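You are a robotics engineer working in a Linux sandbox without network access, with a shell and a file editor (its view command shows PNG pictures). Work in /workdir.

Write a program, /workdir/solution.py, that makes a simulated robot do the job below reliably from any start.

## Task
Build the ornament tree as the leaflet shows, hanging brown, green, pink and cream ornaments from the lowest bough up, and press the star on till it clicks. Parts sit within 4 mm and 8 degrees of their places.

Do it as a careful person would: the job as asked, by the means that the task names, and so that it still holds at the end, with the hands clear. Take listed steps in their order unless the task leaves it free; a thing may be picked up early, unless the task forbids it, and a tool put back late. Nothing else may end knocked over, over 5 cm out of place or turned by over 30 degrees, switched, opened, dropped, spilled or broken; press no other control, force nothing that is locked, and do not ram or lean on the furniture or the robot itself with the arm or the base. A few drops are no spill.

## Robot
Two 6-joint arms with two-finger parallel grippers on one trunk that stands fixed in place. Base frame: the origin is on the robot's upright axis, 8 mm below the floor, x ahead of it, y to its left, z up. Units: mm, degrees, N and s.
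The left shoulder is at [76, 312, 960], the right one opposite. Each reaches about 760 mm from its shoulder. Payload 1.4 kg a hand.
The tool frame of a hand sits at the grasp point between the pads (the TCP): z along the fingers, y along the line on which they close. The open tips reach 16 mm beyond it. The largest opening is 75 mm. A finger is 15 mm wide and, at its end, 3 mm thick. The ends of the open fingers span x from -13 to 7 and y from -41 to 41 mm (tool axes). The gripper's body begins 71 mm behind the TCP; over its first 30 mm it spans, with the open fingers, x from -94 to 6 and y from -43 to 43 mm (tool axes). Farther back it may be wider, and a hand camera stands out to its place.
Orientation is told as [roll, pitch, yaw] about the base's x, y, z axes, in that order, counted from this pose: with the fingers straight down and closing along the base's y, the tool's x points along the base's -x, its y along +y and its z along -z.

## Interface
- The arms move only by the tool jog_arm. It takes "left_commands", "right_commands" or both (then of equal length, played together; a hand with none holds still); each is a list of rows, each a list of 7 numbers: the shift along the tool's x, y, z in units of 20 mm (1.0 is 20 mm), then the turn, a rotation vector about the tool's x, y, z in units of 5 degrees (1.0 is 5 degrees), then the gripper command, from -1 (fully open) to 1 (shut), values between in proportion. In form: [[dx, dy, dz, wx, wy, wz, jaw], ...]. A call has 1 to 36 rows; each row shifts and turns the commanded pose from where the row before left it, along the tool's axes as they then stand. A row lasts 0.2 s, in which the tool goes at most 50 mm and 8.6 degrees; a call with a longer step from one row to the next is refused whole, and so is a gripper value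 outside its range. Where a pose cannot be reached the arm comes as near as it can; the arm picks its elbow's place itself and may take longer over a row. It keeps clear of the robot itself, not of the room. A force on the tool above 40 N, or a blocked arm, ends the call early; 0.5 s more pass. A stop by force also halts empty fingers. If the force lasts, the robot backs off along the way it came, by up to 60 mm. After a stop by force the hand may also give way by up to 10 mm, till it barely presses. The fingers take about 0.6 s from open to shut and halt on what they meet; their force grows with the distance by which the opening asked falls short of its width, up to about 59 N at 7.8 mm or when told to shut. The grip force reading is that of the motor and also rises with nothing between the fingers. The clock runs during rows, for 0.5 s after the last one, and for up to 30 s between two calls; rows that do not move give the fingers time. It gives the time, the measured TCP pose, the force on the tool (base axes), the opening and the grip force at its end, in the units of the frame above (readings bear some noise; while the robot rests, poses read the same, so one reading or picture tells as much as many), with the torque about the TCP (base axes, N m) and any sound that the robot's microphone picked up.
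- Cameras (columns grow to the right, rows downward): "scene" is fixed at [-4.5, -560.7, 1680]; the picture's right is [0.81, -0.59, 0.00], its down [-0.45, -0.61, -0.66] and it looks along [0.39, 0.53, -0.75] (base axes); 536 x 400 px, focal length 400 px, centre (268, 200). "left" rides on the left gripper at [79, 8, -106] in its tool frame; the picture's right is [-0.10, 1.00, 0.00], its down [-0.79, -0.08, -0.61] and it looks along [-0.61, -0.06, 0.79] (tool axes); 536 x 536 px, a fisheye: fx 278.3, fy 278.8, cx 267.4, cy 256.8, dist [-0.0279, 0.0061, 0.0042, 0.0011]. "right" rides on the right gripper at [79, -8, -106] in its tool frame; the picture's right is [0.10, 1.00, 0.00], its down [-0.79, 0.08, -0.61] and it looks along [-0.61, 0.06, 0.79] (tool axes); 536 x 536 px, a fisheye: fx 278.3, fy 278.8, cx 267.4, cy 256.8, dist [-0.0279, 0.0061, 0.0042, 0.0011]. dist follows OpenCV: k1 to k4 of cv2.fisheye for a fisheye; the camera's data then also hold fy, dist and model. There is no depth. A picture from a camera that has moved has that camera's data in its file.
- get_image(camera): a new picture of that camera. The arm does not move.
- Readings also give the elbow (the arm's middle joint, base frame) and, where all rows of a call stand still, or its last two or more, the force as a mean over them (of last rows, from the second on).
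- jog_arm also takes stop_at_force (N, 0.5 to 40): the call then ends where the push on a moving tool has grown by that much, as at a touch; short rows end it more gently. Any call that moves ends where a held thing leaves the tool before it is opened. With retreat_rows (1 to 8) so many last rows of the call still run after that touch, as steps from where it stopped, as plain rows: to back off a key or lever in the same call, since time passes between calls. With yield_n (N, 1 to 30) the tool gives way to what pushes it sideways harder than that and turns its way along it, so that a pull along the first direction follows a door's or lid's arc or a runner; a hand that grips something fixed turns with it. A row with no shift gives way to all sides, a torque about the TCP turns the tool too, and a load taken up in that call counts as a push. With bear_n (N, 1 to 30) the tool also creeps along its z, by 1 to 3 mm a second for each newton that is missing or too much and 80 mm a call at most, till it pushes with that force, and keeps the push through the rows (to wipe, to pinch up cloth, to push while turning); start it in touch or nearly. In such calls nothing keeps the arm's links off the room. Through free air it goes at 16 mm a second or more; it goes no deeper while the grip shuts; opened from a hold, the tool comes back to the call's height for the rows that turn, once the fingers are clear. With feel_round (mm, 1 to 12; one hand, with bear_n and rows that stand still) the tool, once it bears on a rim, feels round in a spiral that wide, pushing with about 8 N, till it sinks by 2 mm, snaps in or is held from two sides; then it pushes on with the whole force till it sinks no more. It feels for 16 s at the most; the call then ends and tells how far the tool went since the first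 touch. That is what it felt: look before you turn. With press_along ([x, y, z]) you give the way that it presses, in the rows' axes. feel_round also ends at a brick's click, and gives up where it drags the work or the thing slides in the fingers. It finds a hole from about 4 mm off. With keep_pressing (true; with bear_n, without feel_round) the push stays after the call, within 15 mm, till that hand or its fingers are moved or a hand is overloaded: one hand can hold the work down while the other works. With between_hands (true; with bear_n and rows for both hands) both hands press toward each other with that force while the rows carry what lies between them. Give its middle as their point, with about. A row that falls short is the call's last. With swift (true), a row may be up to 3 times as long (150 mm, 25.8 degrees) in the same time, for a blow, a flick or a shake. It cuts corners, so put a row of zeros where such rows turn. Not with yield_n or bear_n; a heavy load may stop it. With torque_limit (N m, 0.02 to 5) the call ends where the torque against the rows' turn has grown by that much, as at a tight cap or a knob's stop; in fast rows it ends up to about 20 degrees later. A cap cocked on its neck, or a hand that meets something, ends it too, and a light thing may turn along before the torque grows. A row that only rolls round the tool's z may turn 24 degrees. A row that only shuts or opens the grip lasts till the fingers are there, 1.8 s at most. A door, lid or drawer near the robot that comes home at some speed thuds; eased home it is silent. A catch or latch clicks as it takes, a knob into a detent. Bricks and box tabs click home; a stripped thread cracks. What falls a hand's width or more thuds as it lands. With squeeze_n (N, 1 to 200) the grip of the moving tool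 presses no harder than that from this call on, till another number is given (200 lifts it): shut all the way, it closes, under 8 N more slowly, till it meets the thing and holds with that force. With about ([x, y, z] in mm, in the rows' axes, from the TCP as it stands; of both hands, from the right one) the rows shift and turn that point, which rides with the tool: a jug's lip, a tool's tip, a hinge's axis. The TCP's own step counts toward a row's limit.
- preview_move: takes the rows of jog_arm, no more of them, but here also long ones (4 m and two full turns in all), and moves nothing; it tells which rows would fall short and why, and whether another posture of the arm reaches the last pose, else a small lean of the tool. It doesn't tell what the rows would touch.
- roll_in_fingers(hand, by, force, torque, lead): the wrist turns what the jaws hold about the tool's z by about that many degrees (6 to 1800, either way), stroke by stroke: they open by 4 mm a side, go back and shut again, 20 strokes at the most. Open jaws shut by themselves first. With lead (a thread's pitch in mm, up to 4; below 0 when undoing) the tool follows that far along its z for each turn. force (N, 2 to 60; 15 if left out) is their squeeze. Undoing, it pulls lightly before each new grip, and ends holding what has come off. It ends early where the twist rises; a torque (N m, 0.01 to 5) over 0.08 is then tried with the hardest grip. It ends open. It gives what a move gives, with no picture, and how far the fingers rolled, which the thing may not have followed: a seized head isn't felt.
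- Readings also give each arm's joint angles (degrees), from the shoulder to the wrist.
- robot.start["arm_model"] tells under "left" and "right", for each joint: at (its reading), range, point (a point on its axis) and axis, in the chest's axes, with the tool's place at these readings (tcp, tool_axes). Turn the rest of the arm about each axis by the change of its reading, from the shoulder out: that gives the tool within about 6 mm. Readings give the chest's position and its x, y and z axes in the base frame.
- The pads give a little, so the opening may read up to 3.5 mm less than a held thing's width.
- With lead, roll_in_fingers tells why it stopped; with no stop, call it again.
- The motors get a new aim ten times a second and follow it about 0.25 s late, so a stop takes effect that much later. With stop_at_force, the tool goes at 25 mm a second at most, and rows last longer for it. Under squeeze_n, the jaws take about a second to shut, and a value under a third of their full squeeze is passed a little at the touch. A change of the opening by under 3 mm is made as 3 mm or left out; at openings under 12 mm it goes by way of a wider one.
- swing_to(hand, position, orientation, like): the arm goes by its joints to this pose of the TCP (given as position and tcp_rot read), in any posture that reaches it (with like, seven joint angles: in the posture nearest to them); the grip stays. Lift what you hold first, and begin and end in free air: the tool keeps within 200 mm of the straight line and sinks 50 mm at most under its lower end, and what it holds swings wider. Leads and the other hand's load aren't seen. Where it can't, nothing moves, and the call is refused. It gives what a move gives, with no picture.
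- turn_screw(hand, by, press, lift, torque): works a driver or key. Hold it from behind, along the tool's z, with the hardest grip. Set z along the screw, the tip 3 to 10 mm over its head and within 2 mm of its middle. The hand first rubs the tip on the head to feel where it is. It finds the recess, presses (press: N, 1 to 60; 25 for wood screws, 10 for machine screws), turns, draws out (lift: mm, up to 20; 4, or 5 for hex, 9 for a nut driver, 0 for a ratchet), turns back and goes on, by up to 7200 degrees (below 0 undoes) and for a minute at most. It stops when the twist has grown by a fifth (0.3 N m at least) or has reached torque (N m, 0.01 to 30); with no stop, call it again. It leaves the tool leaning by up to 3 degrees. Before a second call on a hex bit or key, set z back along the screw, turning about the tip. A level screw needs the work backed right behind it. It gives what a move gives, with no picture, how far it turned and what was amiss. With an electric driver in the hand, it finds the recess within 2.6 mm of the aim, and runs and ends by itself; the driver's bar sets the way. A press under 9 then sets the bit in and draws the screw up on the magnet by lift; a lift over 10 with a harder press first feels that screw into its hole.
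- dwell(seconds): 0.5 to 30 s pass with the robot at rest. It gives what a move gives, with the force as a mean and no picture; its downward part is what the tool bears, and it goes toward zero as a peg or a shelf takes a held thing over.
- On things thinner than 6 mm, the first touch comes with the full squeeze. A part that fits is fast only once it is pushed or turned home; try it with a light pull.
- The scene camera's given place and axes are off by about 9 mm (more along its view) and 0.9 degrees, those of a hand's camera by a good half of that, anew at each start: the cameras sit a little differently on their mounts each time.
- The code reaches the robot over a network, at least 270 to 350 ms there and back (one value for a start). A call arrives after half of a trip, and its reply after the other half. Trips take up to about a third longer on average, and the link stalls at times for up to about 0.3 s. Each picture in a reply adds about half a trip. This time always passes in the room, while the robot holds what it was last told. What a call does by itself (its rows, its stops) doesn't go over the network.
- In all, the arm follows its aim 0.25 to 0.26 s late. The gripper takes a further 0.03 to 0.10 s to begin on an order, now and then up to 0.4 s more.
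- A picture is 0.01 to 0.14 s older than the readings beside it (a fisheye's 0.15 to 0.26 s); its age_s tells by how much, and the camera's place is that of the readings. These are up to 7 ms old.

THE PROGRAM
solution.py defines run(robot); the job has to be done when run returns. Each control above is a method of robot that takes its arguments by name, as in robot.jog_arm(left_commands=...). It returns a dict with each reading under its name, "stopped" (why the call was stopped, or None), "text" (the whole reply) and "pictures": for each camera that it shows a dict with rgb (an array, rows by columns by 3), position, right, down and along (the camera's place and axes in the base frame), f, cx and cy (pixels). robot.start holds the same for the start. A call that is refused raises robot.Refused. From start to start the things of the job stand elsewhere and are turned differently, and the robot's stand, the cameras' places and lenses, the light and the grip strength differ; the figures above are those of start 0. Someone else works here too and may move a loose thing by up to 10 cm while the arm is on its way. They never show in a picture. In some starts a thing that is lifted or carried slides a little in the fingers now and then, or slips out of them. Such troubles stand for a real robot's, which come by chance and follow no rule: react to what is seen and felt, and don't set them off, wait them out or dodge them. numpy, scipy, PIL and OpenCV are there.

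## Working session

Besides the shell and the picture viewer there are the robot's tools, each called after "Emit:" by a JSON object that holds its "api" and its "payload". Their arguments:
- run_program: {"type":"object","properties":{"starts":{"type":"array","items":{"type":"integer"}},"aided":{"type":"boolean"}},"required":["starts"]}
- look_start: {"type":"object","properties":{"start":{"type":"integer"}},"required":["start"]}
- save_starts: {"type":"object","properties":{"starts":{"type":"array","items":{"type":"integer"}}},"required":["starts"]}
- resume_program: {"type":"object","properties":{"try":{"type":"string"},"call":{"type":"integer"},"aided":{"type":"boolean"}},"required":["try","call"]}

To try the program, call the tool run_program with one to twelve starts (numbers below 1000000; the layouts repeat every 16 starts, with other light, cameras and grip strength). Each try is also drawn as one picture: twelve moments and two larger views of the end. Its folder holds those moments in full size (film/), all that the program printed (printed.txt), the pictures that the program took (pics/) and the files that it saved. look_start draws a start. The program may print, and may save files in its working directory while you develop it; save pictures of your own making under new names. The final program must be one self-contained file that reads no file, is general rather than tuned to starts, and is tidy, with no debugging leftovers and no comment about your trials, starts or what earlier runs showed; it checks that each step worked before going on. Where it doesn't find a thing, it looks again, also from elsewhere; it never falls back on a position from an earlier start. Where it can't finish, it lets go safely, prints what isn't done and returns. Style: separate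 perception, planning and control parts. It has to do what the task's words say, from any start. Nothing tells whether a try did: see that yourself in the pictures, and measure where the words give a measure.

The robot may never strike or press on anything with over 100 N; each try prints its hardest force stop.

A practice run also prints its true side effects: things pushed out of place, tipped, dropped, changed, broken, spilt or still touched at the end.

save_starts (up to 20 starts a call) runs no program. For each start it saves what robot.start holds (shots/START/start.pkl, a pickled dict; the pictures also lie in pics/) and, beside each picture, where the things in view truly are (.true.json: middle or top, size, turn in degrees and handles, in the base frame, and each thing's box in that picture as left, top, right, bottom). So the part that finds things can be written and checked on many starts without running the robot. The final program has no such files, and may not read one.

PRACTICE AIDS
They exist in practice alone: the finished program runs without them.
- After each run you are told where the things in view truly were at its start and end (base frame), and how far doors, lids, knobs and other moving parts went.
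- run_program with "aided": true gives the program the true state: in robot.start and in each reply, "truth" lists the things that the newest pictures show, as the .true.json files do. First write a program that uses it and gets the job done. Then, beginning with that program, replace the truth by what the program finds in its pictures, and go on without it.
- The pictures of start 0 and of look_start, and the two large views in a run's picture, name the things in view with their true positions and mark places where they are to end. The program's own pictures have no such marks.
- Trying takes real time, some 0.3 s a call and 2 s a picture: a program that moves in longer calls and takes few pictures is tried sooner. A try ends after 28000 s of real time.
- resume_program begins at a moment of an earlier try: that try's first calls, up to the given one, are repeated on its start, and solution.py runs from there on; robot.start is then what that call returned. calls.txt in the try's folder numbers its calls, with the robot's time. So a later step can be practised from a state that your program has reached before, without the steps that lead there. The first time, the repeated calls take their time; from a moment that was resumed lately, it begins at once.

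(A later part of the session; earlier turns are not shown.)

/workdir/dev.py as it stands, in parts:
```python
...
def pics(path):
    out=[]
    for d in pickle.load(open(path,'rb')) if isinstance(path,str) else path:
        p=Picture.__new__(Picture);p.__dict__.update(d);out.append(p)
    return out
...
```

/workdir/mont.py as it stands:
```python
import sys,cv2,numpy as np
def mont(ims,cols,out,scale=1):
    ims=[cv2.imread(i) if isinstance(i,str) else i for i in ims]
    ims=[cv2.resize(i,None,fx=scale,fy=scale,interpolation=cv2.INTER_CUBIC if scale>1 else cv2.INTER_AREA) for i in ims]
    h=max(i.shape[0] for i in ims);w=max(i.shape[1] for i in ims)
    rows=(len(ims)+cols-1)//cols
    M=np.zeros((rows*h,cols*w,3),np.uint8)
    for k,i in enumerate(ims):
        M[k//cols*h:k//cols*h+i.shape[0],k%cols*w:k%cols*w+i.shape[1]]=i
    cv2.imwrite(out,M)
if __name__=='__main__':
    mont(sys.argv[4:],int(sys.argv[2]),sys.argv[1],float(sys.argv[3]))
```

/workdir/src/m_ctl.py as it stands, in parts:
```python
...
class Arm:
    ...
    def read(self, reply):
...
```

Emit:
{"api": "run_program", "payload": {"starts": [0,1,2,3]}}

```text
start 0: the program ran to its end; ended at 79 s after 42 calls; force stops 0; side effects: none; picture: runs/006_start0/film.png
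truly, at the start (base frame, mm): ornament tree stand middle [405.0, 221.0, 876.0], turned -66.0 degrees; turned trunk middle [399.0, -121.0, 798.0], turned 27.0 degrees; longest fir bough middle [478.0, 545.0, 781.0], turned -82.0 degrees; little brown paper ball middle [272.0, 59.0, 765.0], turned 88.0 degrees; little brown paper ball middle [353.0, -33.0, 804.0], turned 11.0 degrees; trunk bead middle [485.0, -151.0, 783.0], turned -78.0 degrees; long fir bough middle [416.0, 535.0, 781.0], turned -82.0 degrees; little green paper ball middle [647.0, -240.0, 765.0], turned -161.0 degrees; little green paper ball middle [323.0, -208.0, 759.0], turned 110.0 degrees; trunk bead middle [548.0, -137.0, 783.0], turned -78.0 degrees; short fir bough middle [354.0, 526.0, 781.0], turned -82.0 degrees; little pink paper drop middle [519.0, 35.0, 804.0], turned -78.0 degrees; little pink paper drop middle [535.0, -43.0, 804.0], turned -78.0 degrees; trunk bead middle [612.0, -124.0, 783.0], turned -78.0 degrees; shortest fir bough middle [283.0, 571.0, 781.0], turned -82.0 degrees; little cream paper drop middle [591.0, 51.0, 804.0], turned -78.0 degrees
truly, at the end (base frame, mm): ornament tree stand middle [405.0, 221.0, 876.0], turned -66.0 degrees; turned trunk middle [399.0, -121.0, 798.0], turned 27.0 degrees; longest fir bough middle [478.0, 545.0, 781.0], turned -82.0 degrees; little brown paper ball middle [272.0, 59.0, 765.0], turned 88.0 degrees; little brown paper ball middle [353.0, -33.0, 804.0], turned 11.0 degrees; trunk bead middle [485.0, -151.0, 783.0], turned -78.0 degrees; long fir bough middle [416.0, 535.0, 781.0], turned -82.0 degrees; little green paper ball middle [647.0, -240.0, 765.0], turned -161.0 degrees; little green paper ball middle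 [323.0, -208.0, 759.0], turned 110.0 degrees; trunk bead middle [548.0, -137.0, 783.0], turned -78.0 degrees; short fir bough middle [354.0, 526.0, 781.0], turned -82.0 degrees; little pink paper drop middle [519.0, 35.0, 804.0], turned -78.0 degrees; little pink paper drop middle [535.0, -43.0, 804.0], turned -78.0 degrees; trunk bead middle [612.0, -124.0, 783.0], turned -78.0 degrees; shortest fir bough middle [283.0, 571.0, 781.0], turned -82.0 degrees; little cream paper drop middle [591.0, 51.0, 804.0], turned -78.0 degrees

start 1: the program ran to its end; ended at 82 s after 42 calls; force stops 0; side effects: none; picture: runs/006_start1/film.png
truly, at the start (base frame, mm): ornament tree stand middle [566.0, -35.0, 860.0], turned 162.0 degrees; turned trunk middle [492.0, -494.0, 748.0], turned 160.0 degrees; longest fir bough middle [657.0, 286.0, 764.0], turned -106.0 degrees; little brown paper ball middle [389.0, -462.0, 749.0], turned 173.0 degrees; little brown paper ball middle [370.0, -263.0, 788.0], turned 91.0 degrees; trunk bead middle [394.0, -341.0, 767.0], turned -108.0 degrees; long fir bough middle [597.0, 304.0, 764.0], turned -106.0 degrees; little green paper ball middle [447.0, -174.0, 788.0], turned -108.0 degrees; little green paper ball middle [319.0, -438.0, 749.0], turned 17.0 degrees; trunk bead middle [456.0, -361.0, 767.0], turned -108.0 degrees; short fir bough middle [537.0, 322.0, 764.0], turned -106.0 degrees; little pink paper drop middle [517.0, -197.0, 788.0], turned -108.0 degrees; little pink paper drop middle [492.0, -273.0, 788.0], turned -108.0 degrees; trunk bead middle [517.0, -381.0, 767.0], turned -108.0 degrees; shortest fir bough middle [491.0, 392.0, 764.0], turned -106.0 degrees; little cream paper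 drop middle [587.0, -220.0, 788.0], turned -108.0 degrees
truly, at the end (base frame, mm): ornament tree stand middle [566.0, -35.0, 860.0], turned 162.0 degrees; turned trunk middle [492.0, -494.0, 748.0], turned 160.0 degrees; longest fir bough middle [657.0, 286.0, 764.0], turned -106.0 degrees; little brown paper ball middle [389.0, -462.0, 749.0], turned 173.0 degrees; little brown paper ball middle [370.0, -263.0, 788.0], turned 91.0 degrees; trunk bead middle [394.0, -341.0, 767.0], turned -108.0 degrees; long fir bough middle [597.0, 304.0, 764.0], turned -106.0 degrees; little green paper ball middle [447.0, -174.0, 788.0], turned -108.0 degrees; little green paper ball middle [319.0, -438.0, 749.0], turned 17.0 degrees; trunk bead middle [456.0, -361.0, 767.0], turned -108.0 degrees; short fir bough middle [537.0, 322.0, 764.0], turned -106.0 degrees; little pink paper drop middle [517.0, -197.0, 788.0], turned -108.0 degrees; little pink paper drop middle [492.0, -273.0, 788.0], turned -108.0 degrees; trunk bead middle [517.0, -381.0, 767.0], turned -108.0 degrees; shortest fir bough middle [491.0, 392.0, 764.0], turned -106.0 degrees; little cream paper drop middle [587.0, -220.0, 788.0], turned -108.0 degrees

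start 2: the program ran to its end; ended at 79 s after 42 calls; force stops 0; side effects: none; picture: runs/006_start2/film.png
truly, at the start (base frame, mm): ornament tree stand middle [466.0, 286.0, 859.0], turned 3.0 degrees; turned trunk middle [317.0, -88.0, 781.0], turned -60.0 degrees; longest fir bough middle [475.0, 590.0, 764.0], turned -86.0 degrees; little brown paper ball middle [321.0, 57.0, 787.0], turned -84.0 degrees; little brown paper ball middle [329.0, -22.0, 787.0], turned -84.0 degrees; trunk bead middle [414.0, -109.0, 766.0], turned -84.0 degrees; long fir bough middle [412.0, 586.0, 764.0], turned -86.0 degrees; little green paper ball middle [368.0, -231.0, 749.0], turned -135.0 degrees; little green paper ball middle [399.0, -58.0, 787.0], turned -168.0 degrees; trunk bead middle [479.0, -103.0, 766.0], turned -84.0 degrees; short fir bough middle [349.0, 581.0, 764.0], turned -86.0 degrees; little pink paper drop middle [468.0, 72.0, 787.0], turned -84.0 degrees; little pink paper drop middle [476.0, -7.0, 787.0], turned -84.0 degrees; trunk bead middle [544.0, -96.0, 766.0], turned -84.0 degrees; shortest fir bough middle [282.0, 632.0, 764.0], turned -86.0 degrees; little cream paper drop middle [542.0, 80.0, 787.0], turned -84.0 degrees
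truly, at the end (base frame, mm): ornament tree stand middle [466.0, 286.0, 859.0], turned 3.0 degrees; turned trunk middle [317.0, -88.0, 781.0], turned -60.0 degrees; longest fir bough middle [475.0, 590.0, 764.0], turned -86.0 degrees; little brown paper ball middle [321.0, 57.0, 787.0], turned -84.0 degrees; little brown paper ball middle [329.0, -22.0, 787.0], turned -84.0 degrees; trunk bead middle [414.0, -109.0, 766.0], turned -84.0 degrees; long fir bough middle [412.0, 586.0, 764.0], turned -86.0 degrees; little green paper ball middle [368.0, -231.0, 749.0], turned -135.0 degrees; little green paper ball middle [399.0, -58.0, 787.0], turned -168.0 degrees; trunk bead middle [479.0, -103.0, 766.0], turned -84.0 degrees; short fir bough middle [349.0, 581.0, 764.0], turned -86.0 degrees; little pink paper drop middle [468.0, 72.0, 787.0], turned -84.0 degrees; little pink paper drop middle [476.0, -7.0, 787.0], turned -84.0 degrees; trunk bead middle [544.0, -96.0, 766.0], turned -84.0 degrees; shortest fir bough middle [282.0, 632.0, 764.0], turned -86.0 degrees; little cream paper drop middle [542.0, 80.0, 787.0], turned -84.0 degrees

start 3: the program ran to its end; ended at 77 s after 42 calls; force stops 0; side effects: none; picture: runs/006_start3/film.png
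truly, at the start (base frame, mm): ornament tree stand middle [447.0, 13.0, 873.0], turned -107.0 degrees; turned trunk middle [231.0, -440.0, 761.0], turned 158.0 degrees; longest fir bough middle [643.0, 262.0, 778.0], turned -99.0 degrees; little brown paper ball middle [321.0, -139.0, 801.0], turned -83.0 degrees; little brown paper ball middle [300.0, -256.0, 801.0], turned -110.0 degrees; trunk bead middle [340.0, -371.0, 780.0], turned -110.0 degrees; long fir bough middle [581.0, 272.0, 778.0], turned -99.0 degrees; little green paper ball middle [396.0, -205.0, 801.0], turned -110.0 degrees; little green paper ball middle [370.0, -281.0, 801.0], turned -110.0 degrees; trunk bead middle [401.0, -393.0, 780.0], turned -110.0 degrees; short fir bough middle [519.0, 282.0, 778.0], turned -99.0 degrees; little pink paper drop middle [466.0, -230.0, 801.0], turned -110.0 degrees; little pink paper drop middle [439.0, -305.0, 801.0], turned -110.0 degrees; trunk bead middle [462.0, -414.0, 780.0], turned -110.0 degrees; shortest fir bough middle [465.0, 347.0, 778.0], turned -99.0 degrees; little cream paper drop middle [536.0, -255.0, 801.0], turned -110.0 degrees
truly, at the end (base frame, mm): ornament tree stand middle [447.0, 13.0, 873.0], turned -107.0 degrees; turned trunk middle [231.0, -440.0, 761.0], turned 158.0 degrees; longest fir bough middle [643.0, 262.0, 778.0], turned -99.0 degrees; little brown paper ball middle [321.0, -139.0, 801.0], turned -83.0 degrees; little brown paper ball middle [300.0, -256.0, 801.0], turned -110.0 degrees; trunk bead middle [340.0, -371.0, 780.0], turned -110.0 degrees; long fir bough middle [581.0, 272.0, 778.0], turned -99.0 degrees; little green paper ball middle [396.0, -205.0, 801.0], turned -110.0 degrees; little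 green paper ball middle [370.0, -281.0, 801.0], turned -110.0 degrees; trunk bead middle [401.0, -393.0, 780.0], turned -110.0 degrees; short fir bough middle [519.0, 282.0, 778.0], turned -99.0 degrees; little pink paper drop middle [466.0, -230.0, 801.0], turned -110.0 degrees; little pink paper drop middle [439.0, -305.0, 801.0], turned -110.0 degrees; trunk bead middle [462.0, -414.0, 780.0], turned -110.0 degrees; shortest fir bough middle [465.0, 347.0, 778.0], turned -99.0 degrees; little cream paper drop middle [536.0, -255.0, 801.0], turned -110.0 degrees
```

Emit:
{"api": "run_program", "payload": {"starts": [4,5,6,7,8,9,10,11,12,13,14,15]}}

```text
start 4: the program ran to its end; ended at 79 s after 42 calls; force stops 0; side effects: none; picture: runs/007_start4/film.png
truly, at the start (base frame, mm): ornament tree stand middle [373.0, 350.0, 870.0], turned 177.0 degrees; turned trunk middle [348.0, -126.0, 792.0], turned -90.0 degrees; longest fir bough middle [395.0, 662.0, 775.0], turned -73.0 degrees; little brown paper ball middle [356.0, 152.0, 760.0], turned 37.0 degrees; little brown paper ball middle [351.0, -69.0, 798.0], turned 90.0 degrees; trunk bead middle [413.0, -126.0, 777.0], turned -90.0 degrees; long fir bough middle [335.0, 643.0, 775.0], turned -73.0 degrees; little green paper ball middle [357.0, -247.0, 760.0], turned -8.0 degrees; little green paper ball middle [410.0, -31.0, 798.0], turned -90.0 degrees; trunk bead middle [478.0, -126.0, 777.0], turned -90.0 degrees; short fir bough middle [275.0, 625.0, 775.0], turned -73.0 degrees; little pink paper drop middle [484.0, 49.0, 798.0], turned -90.0 degrees; little pink paper drop middle [484.0, -31.0, 798.0], turned -90.0 degrees; trunk bead middle [543.0, -126.0,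 777.0], turned -90.0 degrees; shortest fir bough middle [198.0, 658.0, 775.0], turned -73.0 degrees; little cream paper drop middle [558.0, 49.0, 798.0], turned -90.0 degrees
truly, at the end (base frame, mm): ornament tree stand middle [373.0, 350.0, 870.0], turned 177.0 degrees; turned trunk middle [348.0, -126.0, 792.0], turned -90.0 degrees; longest fir bough middle [395.0, 662.0, 775.0], turned -73.0 degrees; little brown paper ball middle [356.0, 152.0, 760.0], turned 37.0 degrees; little brown paper ball middle [351.0, -69.0, 798.0], turned 90.0 degrees; trunk bead middle [413.0, -126.0, 777.0], turned -90.0 degrees; long fir bough middle [335.0, 643.0, 775.0], turned -73.0 degrees; little green paper ball middle [357.0, -247.0, 760.0], turned -8.0 degrees; little green paper ball middle [410.0, -31.0, 798.0], turned -90.0 degrees; trunk bead middle [478.0, -126.0, 777.0], turned -90.0 degrees; short fir bough middle [275.0, 625.0, 775.0], turned -73.0 degrees; little pink paper drop middle [484.0, 49.0, 798.0], turned -90.0 degrees; little pink paper drop middle [484.0, -31.0, 798.0], turned -90.0 degrees; trunk bead middle [543.0, -126.0, 777.0], turned -90.0 degrees; little cream paper drop middle [558.0, 49.0, 798.0], turned -90.0 degrees; little cream paper drop middle [558.0, -31.0, 798.0], turned -90.0 degrees

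start 5: the program ran to its end; ended at 78 s after 42 calls; force stops 0; side effects: none; picture: runs/007_start5/film.png
truly, at the start (base frame, mm): ornament tree stand middle [397.0, 195.0, 872.0], turned -174.0 degrees; turned trunk middle [209.0, -298.0, 760.0], turned 168.0 degrees; longest fir bough middle [522.0, 454.0, 777.0], turned -98.0 degrees; little brown paper ball middle [293.0, 8.0, 800.0], turned 116.0 degrees; little brown paper ball middle [258.0, -174.0, 800.0], turned -167.0 degrees; trunk bead middle [317.0, -217.0, 779.0], turned -101.0 degrees; long fir bough middle [460.0, 463.0, 777.0], turned -98.0 degrees; little green paper ball middle [349.0, -45.0, 800.0], turned -101.0 degrees; little green paper ball middle [334.0, -123.0, 800.0], turned -101.0 degrees; trunk bead middle [381.0, -229.0, 779.0], turned -101.0 degrees; short fir bough middle [398.0, 472.0, 777.0], turned -98.0 degrees; little pink paper drop middle [422.0, -59.0, 800.0], turned -101.0 degrees; little pink paper drop middle [406.0, -137.0, 800.0], turned -101.0 degrees; trunk bead middle [445.0, -242.0, 779.0], turned -101.0 degrees; shortest fir bough middle [344.0, 536.0, 777.0], turned -98.0 degrees; little cream paper drop middle [495.0, -73.0, 800.0], turned -101.0 degrees
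truly, at the end (base frame, mm): ornament tree stand middle [397.0, 195.0, 872.0], turned -174.0 degrees; turned trunk middle [209.0, -298.0, 760.0], turned 168.0 degrees; longest fir bough middle [522.0, 454.0, 777.0], turned -98.0 degrees; little brown paper ball middle [293.0, 8.0, 800.0], turned 116.0 degrees; little brown paper ball middle [258.0, -174.0, 800.0], turned -167.0 degrees; trunk bead middle [317.0, -217.0, 779.0], turned -101.0 degrees; long fir bough middle [460.0, 463.0, 777.0], turned -98.0 degrees; little green paper ball middle [349.0, -45.0, 800.0], turned -101.0 degrees; little green paper ball middle [334.0, -123.0, 800.0], turned -101.0 degrees; trunk bead middle [381.0, -229.0, 779.0], turned -101.0 degrees; short fir bough middle [398.0, 472.0, 777.0], turned -98.0 degrees; little pink paper drop middle [422.0, -59.0, 800.0], turned -101.0 degrees; little pink paper drop middle [406.0, -137.0, 800.0], turned -101.0 degrees; trunk bead middle [445.0, -242.0, 779.0], turned -101.0 degrees; shortest fir bough middle [344.0, 536.0, 777.0], turned -98.0 degrees; little cream paper drop middle [495.0, -73.0, 800.0], turned -101.0 degrees

start 6: the program ran to its end; ended at 83 s after 42 calls; force stops 0; side effects: none; picture: runs/007_start6/film.png
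truly, at the start (base frame, mm): ornament tree stand middle [327.0, 204.0, 860.0], turned 113.0 degrees; turned trunk middle [331.0, -173.0, 782.0], turned -92.0 degrees; longest fir bough middle [399.0, 476.0, 765.0], turned -93.0 degrees; little brown paper ball middle [252.0, 49.0, 749.0], turned 19.0 degrees; little brown paper ball middle [257.0, -230.0, 788.0], turned -36.0 degrees; trunk bead middle [338.0, -225.0, 767.0], turned -77.0 degrees; long fir bough middle [336.0, 479.0, 765.0], turned -93.0 degrees; little green paper ball middle [298.0, -55.0, 788.0], turned -77.0 degrees; little green paper ball middle [481.0, -311.0, 750.0], turned -140.0 degrees; trunk bead middle [401.0, -211.0, 767.0], turned -77.0 degrees; short fir bough middle [273.0, 483.0, 765.0], turned -93.0 degrees; little pink paper drop middle [370.0, -39.0, 788.0], turned -77.0 degrees; little pink paper drop middle [387.0, -117.0, 788.0], turned -77.0 degrees; trunk bead middle [465.0, -197.0, 767.0], turned -77.0 degrees; shortest fir bough middle [214.0, 542.0, 765.0], turned -93.0 degrees; little cream paper drop middle [442.0, -22.0, 788.0], turned -77.0 degrees
truly, at the end (base frame, mm): ornament tree stand middle [327.0, 204.0, 860.0], turned 113.0 degrees; turned trunk middle [331.0, -173.0, 782.0], turned -92.0 degrees; longest fir bough middle [399.0, 476.0, 765.0], turned -93.0 degrees; little brown paper ball middle [252.0, 49.0, 749.0], turned 19.0 degrees; little brown paper ball middle [257.0, -230.0, 788.0], turned -36.0 degrees; trunk bead middle [338.0, -225.0, 767.0], turned -77.0 degrees; long fir bough middle [336.0, 479.0, 765.0], turned -93.0 degrees; little green paper ball middle [298.0, -55.0, 788.0], turned -77.0 degrees; little green paper ball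 middle [481.0, -311.0, 750.0], turned -140.0 degrees; trunk bead middle [401.0, -211.0, 767.0], turned -77.0 degrees; short fir bough middle [273.0, 483.0, 765.0], turned -93.0 degrees; little pink paper drop middle [370.0, -39.0, 788.0], turned -77.0 degrees; little pink paper drop middle [387.0, -117.0, 788.0], turned -77.0 degrees; trunk bead middle [465.0, -197.0, 767.0], turned -77.0 degrees; shortest fir bough middle [214.0, 542.0, 765.0], turned -93.0 degrees; little cream paper drop middle [442.0, -22.0, 788.0], turned -77.0 degrees

start 7: the program ran to its end; ended at 81 s after 42 calls; force stops 0; side effects: none; picture: runs/007_start7/film.png
truly, at the start (base frame, mm): ornament tree stand middle [522.0, 140.0, 877.0], turned 168.0 degrees; turned trunk middle [335.0, -225.0, 799.0], turned 108.0 degrees; longest fir bough middle [551.0, 508.0, 782.0], turned -85.0 degrees; little brown paper ball middle [352.0, 76.0, 766.0], turned -3.0 degrees; little brown paper ball middle [340.0, -161.0, 805.0], turned 99.0 degrees; trunk bead middle [431.0, -215.0, 784.0], turned -94.0 degrees; long fir bough middle [488.0, 503.0, 782.0], turned -85.0 degrees; little green paper ball middle [441.0, -41.0, 805.0], turned -94.0 degrees; little green paper ball middle [436.0, -120.0, 805.0], turned -94.0 degrees; trunk bead middle [496.0, -220.0, 784.0], turned -94.0 degrees; short fir bough middle [426.0, 497.0, 782.0], turned -85.0 degrees; little pink paper drop middle [515.0, -46.0, 805.0], turned -94.0 degrees; little pink paper drop middle [509.0, -126.0, 805.0], turned -94.0 degrees; trunk bead middle [560.0, -225.0, 784.0], turned -94.0 degrees; shortest fir bough middle [358.0, 547.0, 782.0], turned -85.0 degrees; little cream paper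 drop middle [589.0, -51.0, 805.0], turned -94.0 degrees
truly, at the end (base frame, mm): ornament tree stand middle [522.0, 140.0, 877.0], turned 168.0 degrees; turned trunk middle [335.0, -225.0, 799.0], turned 108.0 degrees; longest fir bough middle [551.0, 508.0, 782.0], turned -85.0 degrees; little brown paper ball middle [352.0, 76.0, 766.0], turned -3.0 degrees; little brown paper ball middle [340.0, -161.0, 805.0], turned 99.0 degrees; trunk bead middle [431.0, -215.0, 784.0], turned -94.0 degrees; long fir bough middle [488.0, 503.0, 782.0], turned -85.0 degrees; little green paper ball middle [441.0, -41.0, 805.0], turned -94.0 degrees; little green paper ball middle [436.0, -120.0, 805.0], turned -94.0 degrees; trunk bead middle [496.0, -220.0, 784.0], turned -94.0 degrees; short fir bough middle [426.0, 497.0, 782.0], turned -85.0 degrees; little pink paper drop middle [515.0, -46.0, 805.0], turned -94.0 degrees; little pink paper drop middle [509.0, -126.0, 805.0], turned -94.0 degrees; trunk bead middle [560.0, -225.0, 784.0], turned -94.0 degrees; shortest fir bough middle [358.0, 547.0, 782.0], turned -85.0 degrees; little cream paper drop middle [589.0, -51.0, 805.0], turned -94.0 degrees

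start 8: the program ran to its end; ended at 83 s after 42 calls; force stops 0; side effects: none; picture: runs/007_start8/film.png
truly, at the start (base frame, mm): ornament tree stand middle [339.0, 218.0, 870.0], turned -167.0 degrees; turned trunk middle [195.0, -119.0, 792.0], turned -102.0 degrees; longest fir bough middle [505.0, 538.0, 775.0], turned -95.0 degrees; little brown paper ball middle [248.0, 121.0, 760.0], turned 130.0 degrees; little brown paper ball middle [213.0, -63.0, 798.0], turned -113.0 degrees; trunk bead middle [246.0, -180.0, 777.0], turned -113.0 degrees; long fir bough middle [443.0, 543.0, 775.0], turned -95.0 degrees; little green paper ball middle [312.0, -18.0, 798.0], turned -113.0 degrees; little green paper ball middle [281.0, -91.0, 798.0], turned -113.0 degrees; trunk bead middle [306.0, -205.0, 777.0], turned -113.0 degrees; short fir bough middle [380.0, 549.0, 775.0], turned -95.0 degrees; little pink paper drop middle [380.0, -46.0, 798.0], turned -113.0 degrees; little pink paper drop middle [350.0, -120.0, 798.0], turned -113.0 degrees; trunk bead middle [366.0, -230.0, 777.0], turned -113.0 degrees; shortest fir bough middle [322.0, 609.0, 775.0], turned -95.0 degrees; little cream paper drop middle [449.0, -75.0, 798.0], turned -113.0 degrees
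truly, at the end (base frame, mm): ornament tree stand middle [339.0, 218.0, 870.0], turned -167.0 degrees; turned trunk middle [195.0, -119.0, 792.0], turned -102.0 degrees; longest fir bough middle [505.0, 538.0, 775.0], turned -95.0 degrees; little brown paper ball middle [248.0, 121.0, 760.0], turned 130.0 degrees; little brown paper ball middle [213.0, -63.0, 798.0], turned -113.0 degrees; trunk bead middle [246.0, -180.0, 777.0], turned -113.0 degrees; long fir bough middle [443.0, 543.0, 775.0], turned -95.0 degrees; little green paper ball middle [312.0, -18.0, 798.0], turned -113.0 degrees; little green paper ball middle [281.0, -91.0, 798.0], turned -113.0 degrees; trunk bead middle [306.0, -205.0, 777.0], turned -113.0 degrees; short fir bough middle [380.0, 549.0, 775.0], turned -95.0 degrees; little pink paper drop middle [380.0, -46.0, 798.0], turned -113.0 degrees; little pink paper drop middle [350.0, -120.0, 798.0], turned -113.0 degrees; trunk bead middle [366.0, -230.0, 777.0], turned -113.0 degrees; shortest fir bough middle [322.0, 609.0, 775.0], turned -95.0 degrees; little cream paper drop middle [449.0, -75.0, 798.0], turned -113.0 degrees

start 9: the program ran to its end; ended at 82 s after 42 calls; force stops 0; side effects: none; picture: runs/007_start9/film.png
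truly, at the start (base frame, mm): ornament tree stand middle [449.0, 33.0, 874.0], turned 133.0 degrees; turned trunk middle [266.0, -350.0, 796.0], turned -62.0 degrees; longest fir bough middle [571.0, 321.0, 778.0], turned -99.0 degrees; little brown paper ball middle [306.0, -171.0, 801.0], turned -125.0 degrees; little brown paper ball middle [273.0, -249.0, 802.0], turned 93.0 degrees; trunk bead middle [348.0, -387.0, 781.0], turned -92.0 degrees; long fir bough middle [509.0, 331.0, 778.0], turned -99.0 degrees; little green paper ball middle [423.0, -100.0, 763.0], turned -150.0 degrees; little green paper ball middle [349.0, -292.0, 801.0], turned -92.0 degrees; trunk bead middle [413.0, -390.0, 781.0], turned -92.0 degrees; short fir bough middle [446.0, 341.0, 778.0], turned -99.0 degrees; little pink paper drop middle [426.0, -215.0, 802.0], turned -92.0 degrees; little pink paper drop middle [423.0, -295.0, 802.0], turned -92.0 degrees; trunk bead middle [477.0, -392.0, 781.0], turned -92.0 degrees; shortest fir bough middle [393.0, 406.0, 778.0], turned -99.0 degrees; little cream paper drop middle [500.0, -218.0, 802.0], turned -92.0 degrees
truly, at the end (base frame, mm): ornament tree stand middle [449.0, 33.0, 874.0], turned 133.0 degrees; turned trunk middle [266.0, -350.0, 796.0], turned -62.0 degrees; longest fir bough middle [571.0, 321.0, 778.0], turned -99.0 degrees; little brown paper ball middle [306.0, -171.0, 801.0], turned -125.0 degrees; little brown paper ball middle [273.0, -249.0, 802.0], turned 93.0 degrees; trunk bead middle [348.0, -387.0, 781.0], turned -92.0 degrees; long fir bough middle [509.0, 331.0, 778.0], turned -99.0 degrees; little green paper ball middle [423.0, -100.0, 763.0], turned -150.0 degrees; little green paper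 ball middle [349.0, -292.0, 801.0], turned -92.0 degrees; trunk bead middle [413.0, -390.0, 781.0], turned -92.0 degrees; short fir bough middle [446.0, 341.0, 778.0], turned -99.0 degrees; little pink paper drop middle [426.0, -215.0, 802.0], turned -92.0 degrees; little pink paper drop middle [423.0, -295.0, 802.0], turned -92.0 degrees; trunk bead middle [477.0, -392.0, 781.0], turned -92.0 degrees; shortest fir bough middle [393.0, 406.0, 778.0], turned -99.0 degrees; little cream paper drop middle [500.0, -218.0, 802.0], turned -92.0 degrees

start 10: the program ran to its end; ended at 79 s after 42 calls; force stops 0; side effects: none; picture: runs/007_start10/film.png
truly, at the start (base frame, mm): ornament tree stand middle [477.0, 200.0, 859.0], turned -149.0 degrees; turned trunk middle [355.0, -174.0, 781.0], turned -125.0 degrees; longest fir bough middle [546.0, 535.0, 764.0], turned -96.0 degrees; little brown paper ball middle [374.0, -30.0, 787.0], turned -88.0 degrees; little brown paper ball middle [376.0, -110.0, 787.0], turned -88.0 degrees; trunk bead middle [455.0, -203.0, 766.0], turned -88.0 degrees; long fir bough middle [484.0, 541.0, 764.0], turned -96.0 degrees; little green paper ball middle [388.0, 83.0, 749.0], turned -35.0 degrees; little green paper ball middle [450.0, -108.0, 787.0], turned -88.0 degrees; trunk bead middle [520.0, -201.0, 766.0], turned -88.0 degrees; short fir bough middle [421.0, 547.0, 764.0], turned -96.0 degrees; little pink paper drop middle [522.0, -26.0, 787.0], turned -88.0 degrees; little pink paper drop middle [524.0, -106.0, 787.0], turned -88.0 degrees; trunk bead middle [585.0, -199.0, 766.0], turned -88.0 degrees; shortest fir bough middle [364.0, 608.0, 764.0], turned -96.0 degrees; little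 cream paper drop middle [596.0, -23.0, 787.0], turned -88.0 degrees
truly, at the end (base frame, mm): ornament tree stand middle [477.0, 200.0, 859.0], turned -149.0 degrees; turned trunk middle [355.0, -174.0, 781.0], turned -125.0 degrees; longest fir bough middle [546.0, 535.0, 764.0], turned -96.0 degrees; little brown paper ball middle [374.0, -30.0, 787.0], turned -88.0 degrees; little brown paper ball middle [376.0, -110.0, 787.0], turned -88.0 degrees; trunk bead middle [455.0, -203.0, 766.0], turned -88.0 degrees; long fir bough middle [484.0, 541.0, 764.0], turned -96.0 degrees; little green paper ball middle [388.0, 83.0, 749.0], turned -35.0 degrees; little green paper ball middle [450.0, -108.0, 787.0], turned -88.0 degrees; trunk bead middle [520.0, -201.0, 766.0], turned -88.0 degrees; short fir bough middle [421.0, 547.0, 764.0], turned -96.0 degrees; little pink paper drop middle [522.0, -26.0, 787.0], turned -88.0 degrees; little pink paper drop middle [524.0, -106.0, 787.0], turned -88.0 degrees; trunk bead middle [585.0, -199.0, 766.0], turned -88.0 degrees; shortest fir bough middle [364.0, 608.0, 764.0], turned -96.0 degrees; little cream paper drop middle [596.0, -23.0, 787.0], turned -88.0 degrees

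start 11: the program ran to its end; ended at 80 s after 42 calls; force stops 0; side effects: none; picture: runs/007_start11/film.png
truly, at the start (base frame, mm): ornament tree stand middle [411.0, 59.0, 875.0], turned -111.0 degrees; turned trunk middle [331.0, -269.0, 797.0], turned -59.0 degrees; longest fir bough middle [560.0, 374.0, 780.0], turned -85.0 degrees; little brown paper ball middle [361.0, -109.0, 803.0], turned -91.0 degrees; little brown paper ball middle [359.0, -189.0, 803.0], turned -91.0 degrees; trunk bead middle [433.0, -286.0, 782.0], turned -91.0 degrees; long fir bough middle [497.0, 369.0, 780.0], turned -85.0 degrees; little green paper ball middle [435.0, -111.0, 803.0], turned -91.0 degrees; little green paper ball middle [371.0, -394.0, 765.0], turned 32.0 degrees; trunk bead middle [498.0, -287.0, 782.0], turned -91.0 degrees; short fir bough middle [434.0, 364.0, 780.0], turned -85.0 degrees; little pink paper drop middle [509.0, -112.0, 803.0], turned -91.0 degrees; little pink paper drop middle [507.0, -192.0, 803.0], turned -91.0 degrees; trunk bead middle [563.0, -288.0, 782.0], turned -91.0 degrees; shortest fir bough middle [367.0, 413.0, 780.0], turned -85.0 degrees; little cream paper drop middle [583.0, -113.0, 803.0], turned -91.0 degrees
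truly, at the end (base frame, mm): ornament tree stand middle [411.0, 59.0, 875.0], turned -111.0 degrees; turned trunk middle [331.0, -269.0, 797.0], turned -59.0 degrees; longest fir bough middle [560.0, 374.0, 780.0], turned -85.0 degrees; little brown paper ball middle [361.0, -109.0, 803.0], turned -91.0 degrees; little brown paper ball middle [359.0, -189.0, 803.0], turned -91.0 degrees; trunk bead middle [433.0, -286.0, 782.0], turned -91.0 degrees; long fir bough middle [497.0, 369.0, 780.0], turned -85.0 degrees; little green paper ball middle [435.0, -111.0, 803.0], turned -91.0 degrees; little green paper ball middle [371.0, -394.0, 765.0], turned 32.0 degrees; trunk bead middle [498.0, -287.0, 782.0], turned -91.0 degrees; short fir bough middle [434.0, 364.0, 780.0], turned -85.0 degrees; little pink paper drop middle [509.0, -112.0, 803.0], turned -91.0 degrees; little pink paper drop middle [507.0, -192.0, 803.0], turned -91.0 degrees; trunk bead middle [563.0, -288.0, 782.0], turned -91.0 degrees; shortest fir bough middle [367.0, 413.0, 780.0], turned -85.0 degrees; little cream paper drop middle [583.0, -113.0, 803.0], turned -91.0 degrees

start 12: the program ran to its end; ended at 78 s after 42 calls; force stops 0; side effects: none; picture: runs/007_start12/film.png
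truly, at the start (base frame, mm): ornament tree stand middle [562.0, 130.0, 862.0], turned -110.0 degrees; turned trunk middle [449.0, -336.0, 750.0], turned 1.0 degrees; longest fir bough middle [637.0, 520.0, 767.0], turned -80.0 degrees; little brown paper ball middle [368.0, -56.0, 790.0], turned -89.0 degrees; little brown paper ball middle [369.0, -136.0, 790.0], turned -89.0 degrees; trunk bead middle [446.0, -230.0, 769.0], turned -89.0 degrees; long fir bough middle [574.0, 509.0, 767.0], turned -80.0 degrees; little green paper ball middle [374.0, -271.0, 790.0], turned 130.0 degrees; little green paper ball middle [443.0, -135.0, 790.0], turned -89.0 degrees; trunk bead middle [511.0, -229.0, 769.0], turned -89.0 degrees; short fir bough middle [512.0, 498.0, 767.0], turned -80.0 degrees; little pink paper drop middle [516.0, -54.0, 790.0], turned -89.0 degrees; little pink paper drop middle [517.0, -134.0, 790.0], turned -89.0 degrees; trunk bead middle [576.0, -229.0, 769.0], turned -89.0 degrees; shortest fir bough middle [441.0, 542.0, 767.0], turned -80.0 degrees; little cream paper drop middle [590.0, -53.0, 790.0], turned -89.0 degrees
truly, at the end (base frame, mm): ornament tree stand middle [562.0, 130.0, 862.0], turned -110.0 degrees; turned trunk middle [449.0, -336.0, 750.0], turned 1.0 degrees; longest fir bough middle [637.0, 520.0, 767.0], turned -80.0 degrees; little brown paper ball middle [368.0, -56.0, 790.0], turned -89.0 degrees; little brown paper ball middle [369.0, -136.0, 790.0], turned -89.0 degrees; trunk bead middle [446.0, -230.0, 769.0], turned -89.0 degrees; long fir bough middle [574.0, 509.0, 767.0], turned -80.0 degrees; little green paper ball middle [374.0, -271.0, 790.0], turned 130.0 degrees; little green paper ball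 middle [443.0, -135.0, 790.0], turned -89.0 degrees; trunk bead middle [511.0, -229.0, 769.0], turned -89.0 degrees; short fir bough middle [512.0, 498.0, 767.0], turned -80.0 degrees; little pink paper drop middle [516.0, -54.0, 790.0], turned -89.0 degrees; little pink paper drop middle [517.0, -134.0, 790.0], turned -89.0 degrees; trunk bead middle [576.0, -229.0, 769.0], turned -89.0 degrees; shortest fir bough middle [441.0, 542.0, 767.0], turned -80.0 degrees; little cream paper drop middle [590.0, -53.0, 790.0], turned -89.0 degrees

start 13: the program ran to its end; ended at 77 s after 42 calls; force stops 0; side effects: none; picture: runs/007_start13/film.png
truly, at the start (base frame, mm): ornament tree stand middle [400.0, 168.0, 877.0], turned 136.0 degrees; turned trunk middle [423.0, 3.0, 799.0], turned 74.0 degrees; longest fir bough middle [489.0, 530.0, 782.0], turned -79.0 degrees; little brown paper ball middle [335.0, -207.0, 805.0], turned -114.0 degrees; little brown paper ball middle [338.0, -329.0, 767.0], turned 143.0 degrees; trunk bead middle [420.0, -214.0, 784.0], turned -94.0 degrees; long fir bough middle [427.0, 518.0, 782.0], turned -79.0 degrees; little green paper ball middle [419.0, -322.0, 767.0], turned 177.0 degrees; little green paper ball middle [335.0, 6.0, 805.0], turned 3.0 degrees; trunk bead middle [485.0, -219.0, 784.0], turned -94.0 degrees; short fir bough middle [365.0, 506.0, 782.0], turned -79.0 degrees; little pink paper drop middle [505.0, -45.0, 805.0], turned -94.0 degrees; little pink paper drop middle [499.0, -125.0, 805.0], turned -94.0 degrees; trunk bead middle [549.0, -224.0, 784.0], turned -94.0 degrees; shortest fir bough middle [293.0, 548.0, 782.0], turned -79.0 degrees; little cream paper drop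 middle [578.0, -51.0, 805.0], turned -94.0 degrees
truly, at the end (base frame, mm): ornament tree stand middle [400.0, 168.0, 877.0], turned 136.0 degrees; turned trunk middle [423.0, 3.0, 799.0], turned 74.0 degrees; longest fir bough middle [489.0, 530.0, 782.0], turned -79.0 degrees; little brown paper ball middle [335.0, -207.0, 805.0], turned -114.0 degrees; little brown paper ball middle [338.0, -329.0, 767.0], turned 143.0 degrees; trunk bead middle [420.0, -214.0, 784.0], turned -94.0 degrees; long fir bough middle [427.0, 518.0, 782.0], turned -79.0 degrees; little green paper ball middle [419.0, -322.0, 767.0], turned 177.0 degrees; little green paper ball middle [335.0, 6.0, 805.0], turned 3.0 degrees; trunk bead middle [485.0, -219.0, 784.0], turned -94.0 degrees; short fir bough middle [365.0, 506.0, 782.0], turned -79.0 degrees; little pink paper drop middle [505.0, -45.0, 805.0], turned -94.0 degrees; little pink paper drop middle [499.0, -125.0, 805.0], turned -94.0 degrees; trunk bead middle [549.0, -224.0, 784.0], turned -94.0 degrees; shortest fir bough middle [293.0, 548.0, 782.0], turned -79.0 degrees; little cream paper drop middle [578.0, -51.0, 805.0], turned -94.0 degrees

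start 14: the program ran to its end; ended at 80 s after 42 calls; force stops 0; side effects: none; picture: runs/007_start14/film.png
truly, at the start (base frame, mm): ornament tree stand middle [372.0, 198.0, 865.0], turned 25.0 degrees; turned trunk middle [283.0, -203.0, 787.0], turned 27.0 degrees; longest fir bough middle [484.0, 484.0, 770.0], turned -81.0 degrees; little brown paper ball middle [275.0, -58.0, 793.0], turned -82.0 degrees; little brown paper ball middle [222.0, 50.0, 754.0], turned -159.0 degrees; trunk bead middle [375.0, -221.0, 772.0], turned -82.0 degrees; long fir bough middle [421.0, 475.0, 770.0], turned -81.0 degrees; little green paper ball middle [349.0, -48.0, 793.0], turned -82.0 degrees; little green paper ball middle [487.0, -316.0, 755.0], turned 45.0 degrees; trunk bead middle [439.0, -212.0, 772.0], turned -82.0 degrees; short fir bough middle [359.0, 465.0, 770.0], turned -81.0 degrees; little pink paper drop middle [422.0, -38.0, 793.0], turned -82.0 degrees; little pink paper drop middle [433.0, -117.0, 793.0], turned -82.0 degrees; trunk bead middle [503.0, -203.0, 772.0], turned -82.0 degrees; shortest fir bough middle [289.0, 511.0, 770.0], turned -81.0 degrees; little cream paper drop middle [495.0, -28.0, 793.0], turned -82.0 degrees
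truly, at the end (base frame, mm): ornament tree stand middle [372.0, 198.0, 865.0], turned 25.0 degrees; turned trunk middle [283.0, -203.0, 787.0], turned 27.0 degrees; longest fir bough middle [484.0, 484.0, 770.0], turned -81.0 degrees; little brown paper ball middle [275.0, -58.0, 793.0], turned -82.0 degrees; trunk bead middle [375.0, -221.0, 772.0], turned -82.0 degrees; long fir bough middle [421.0, 475.0, 770.0], turned -81.0 degrees; little green paper ball middle [349.0, -48.0, 793.0], turned -82.0 degrees; little green paper ball middle [487.0, -316.0, 755.0], turned 45.0 degrees; trunk bead middle [439.0, -212.0, 772.0], turned -82.0 degrees; short fir bough middle [359.0, 465.0, 770.0], turned -81.0 degrees; little pink paper drop middle [422.0, -38.0, 793.0], turned -82.0 degrees; little pink paper drop middle [433.0, -117.0, 793.0], turned -82.0 degrees; trunk bead middle [503.0, -203.0, 772.0], turned -82.0 degrees; shortest fir bough middle [289.0, 511.0, 770.0], turned -81.0 degrees; little cream paper drop middle [495.0, -28.0, 793.0], turned -82.0 degrees; little cream paper drop middle [506.0, -107.0, 793.0], turned -82.0 degrees

start 15: the program ran to its end; ended at 83 s after 42 calls; force stops 0; side effects: none; picture: runs/007_start15/film.png
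truly, at the start (base frame, mm): ornament tree stand middle [469.0, 167.0, 871.0], turned -170.0 degrees; turned trunk middle [221.0, -338.0, 759.0], turned -32.0 degrees; longest fir bough middle [509.0, 432.0, 776.0], turned -102.0 degrees; little brown paper ball middle [255.0, -230.0, 799.0], turned 64.0 degrees; little brown paper ball middle [256.0, -141.0, 799.0], turned -100.0 degrees; trunk bead middle [315.0, -247.0, 778.0], turned -100.0 degrees; long fir bough middle [448.0, 445.0, 776.0], turned -102.0 degrees; little green paper ball middle [365.0, 26.0, 761.0], turned 165.0 degrees; little green paper ball middle [329.0, -153.0, 799.0], turned -100.0 degrees; trunk bead middle [380.0, -258.0, 778.0], turned -100.0 degrees; short fir bough middle [386.0, 458.0, 776.0], turned -102.0 degrees; little pink paper drop middle [415.0, -86.0, 799.0], turned -100.0 degrees; little pink paper drop middle [402.0, -165.0, 799.0], turned -100.0 degrees; trunk bead middle [444.0, -269.0, 778.0], turned -100.0 degrees; shortest fir bough middle [336.0, 525.0, 776.0], turned -102.0 degrees; little cream paper drop middle [488.0, -99.0, 799.0], turned -100.0 degrees
truly, at the end (base frame, mm): ornament tree stand middle [469.0, 167.0, 871.0], turned -170.0 degrees; turned trunk middle [221.0, -338.0, 759.0], turned -32.0 degrees; longest fir bough middle [509.0, 432.0, 776.0], turned -102.0 degrees; little brown paper ball middle [255.0, -230.0, 799.0], turned 64.0 degrees; little brown paper ball middle [256.0, -141.0, 799.0], turned -100.0 degrees; trunk bead middle [315.0, -247.0, 778.0], turned -100.0 degrees; long fir bough middle [448.0, 445.0, 776.0], turned -102.0 degrees; little green paper ball middle [365.0, 26.0, 761.0], turned 165.0 degrees; little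 green paper ball middle [329.0, -153.0, 799.0], turned -100.0 degrees; trunk bead middle [380.0, -258.0, 778.0], turned -100.0 degrees; short fir bough middle [386.0, 458.0, 776.0], turned -102.0 degrees; little pink paper drop middle [415.0, -86.0, 799.0], turned -100.0 degrees; little pink paper drop middle [402.0, -165.0, 799.0], turned -100.0 degrees; trunk bead middle [444.0, -269.0, 778.0], turned -100.0 degrees; shortest fir bough middle [336.0, 525.0, 776.0], turned -102.0 degrees; little cream paper drop middle [488.0, -99.0, 799.0], turned -100.0 degrees
```

```bash
cd /workdir; cat > t2.py <<'E'
exec(open('dev.py').read())
P=pics('runs/006_start1/pics.pkl')
ims=[]
for p in P:
    im=p.rgb[...,::-1].copy();c,_=cv2.findContours(p.free,cv2.RETR_LIST,cv2.CHAIN_APPROX_NONE);cv2.drawContours(im,c,-1,(0,0,255),1);ims.append(im[::-1,::-1])
mont(ims,6,'v/a.png',0.6)
E
timeout 100 python3 t2.py
```

```text
(no output)
```

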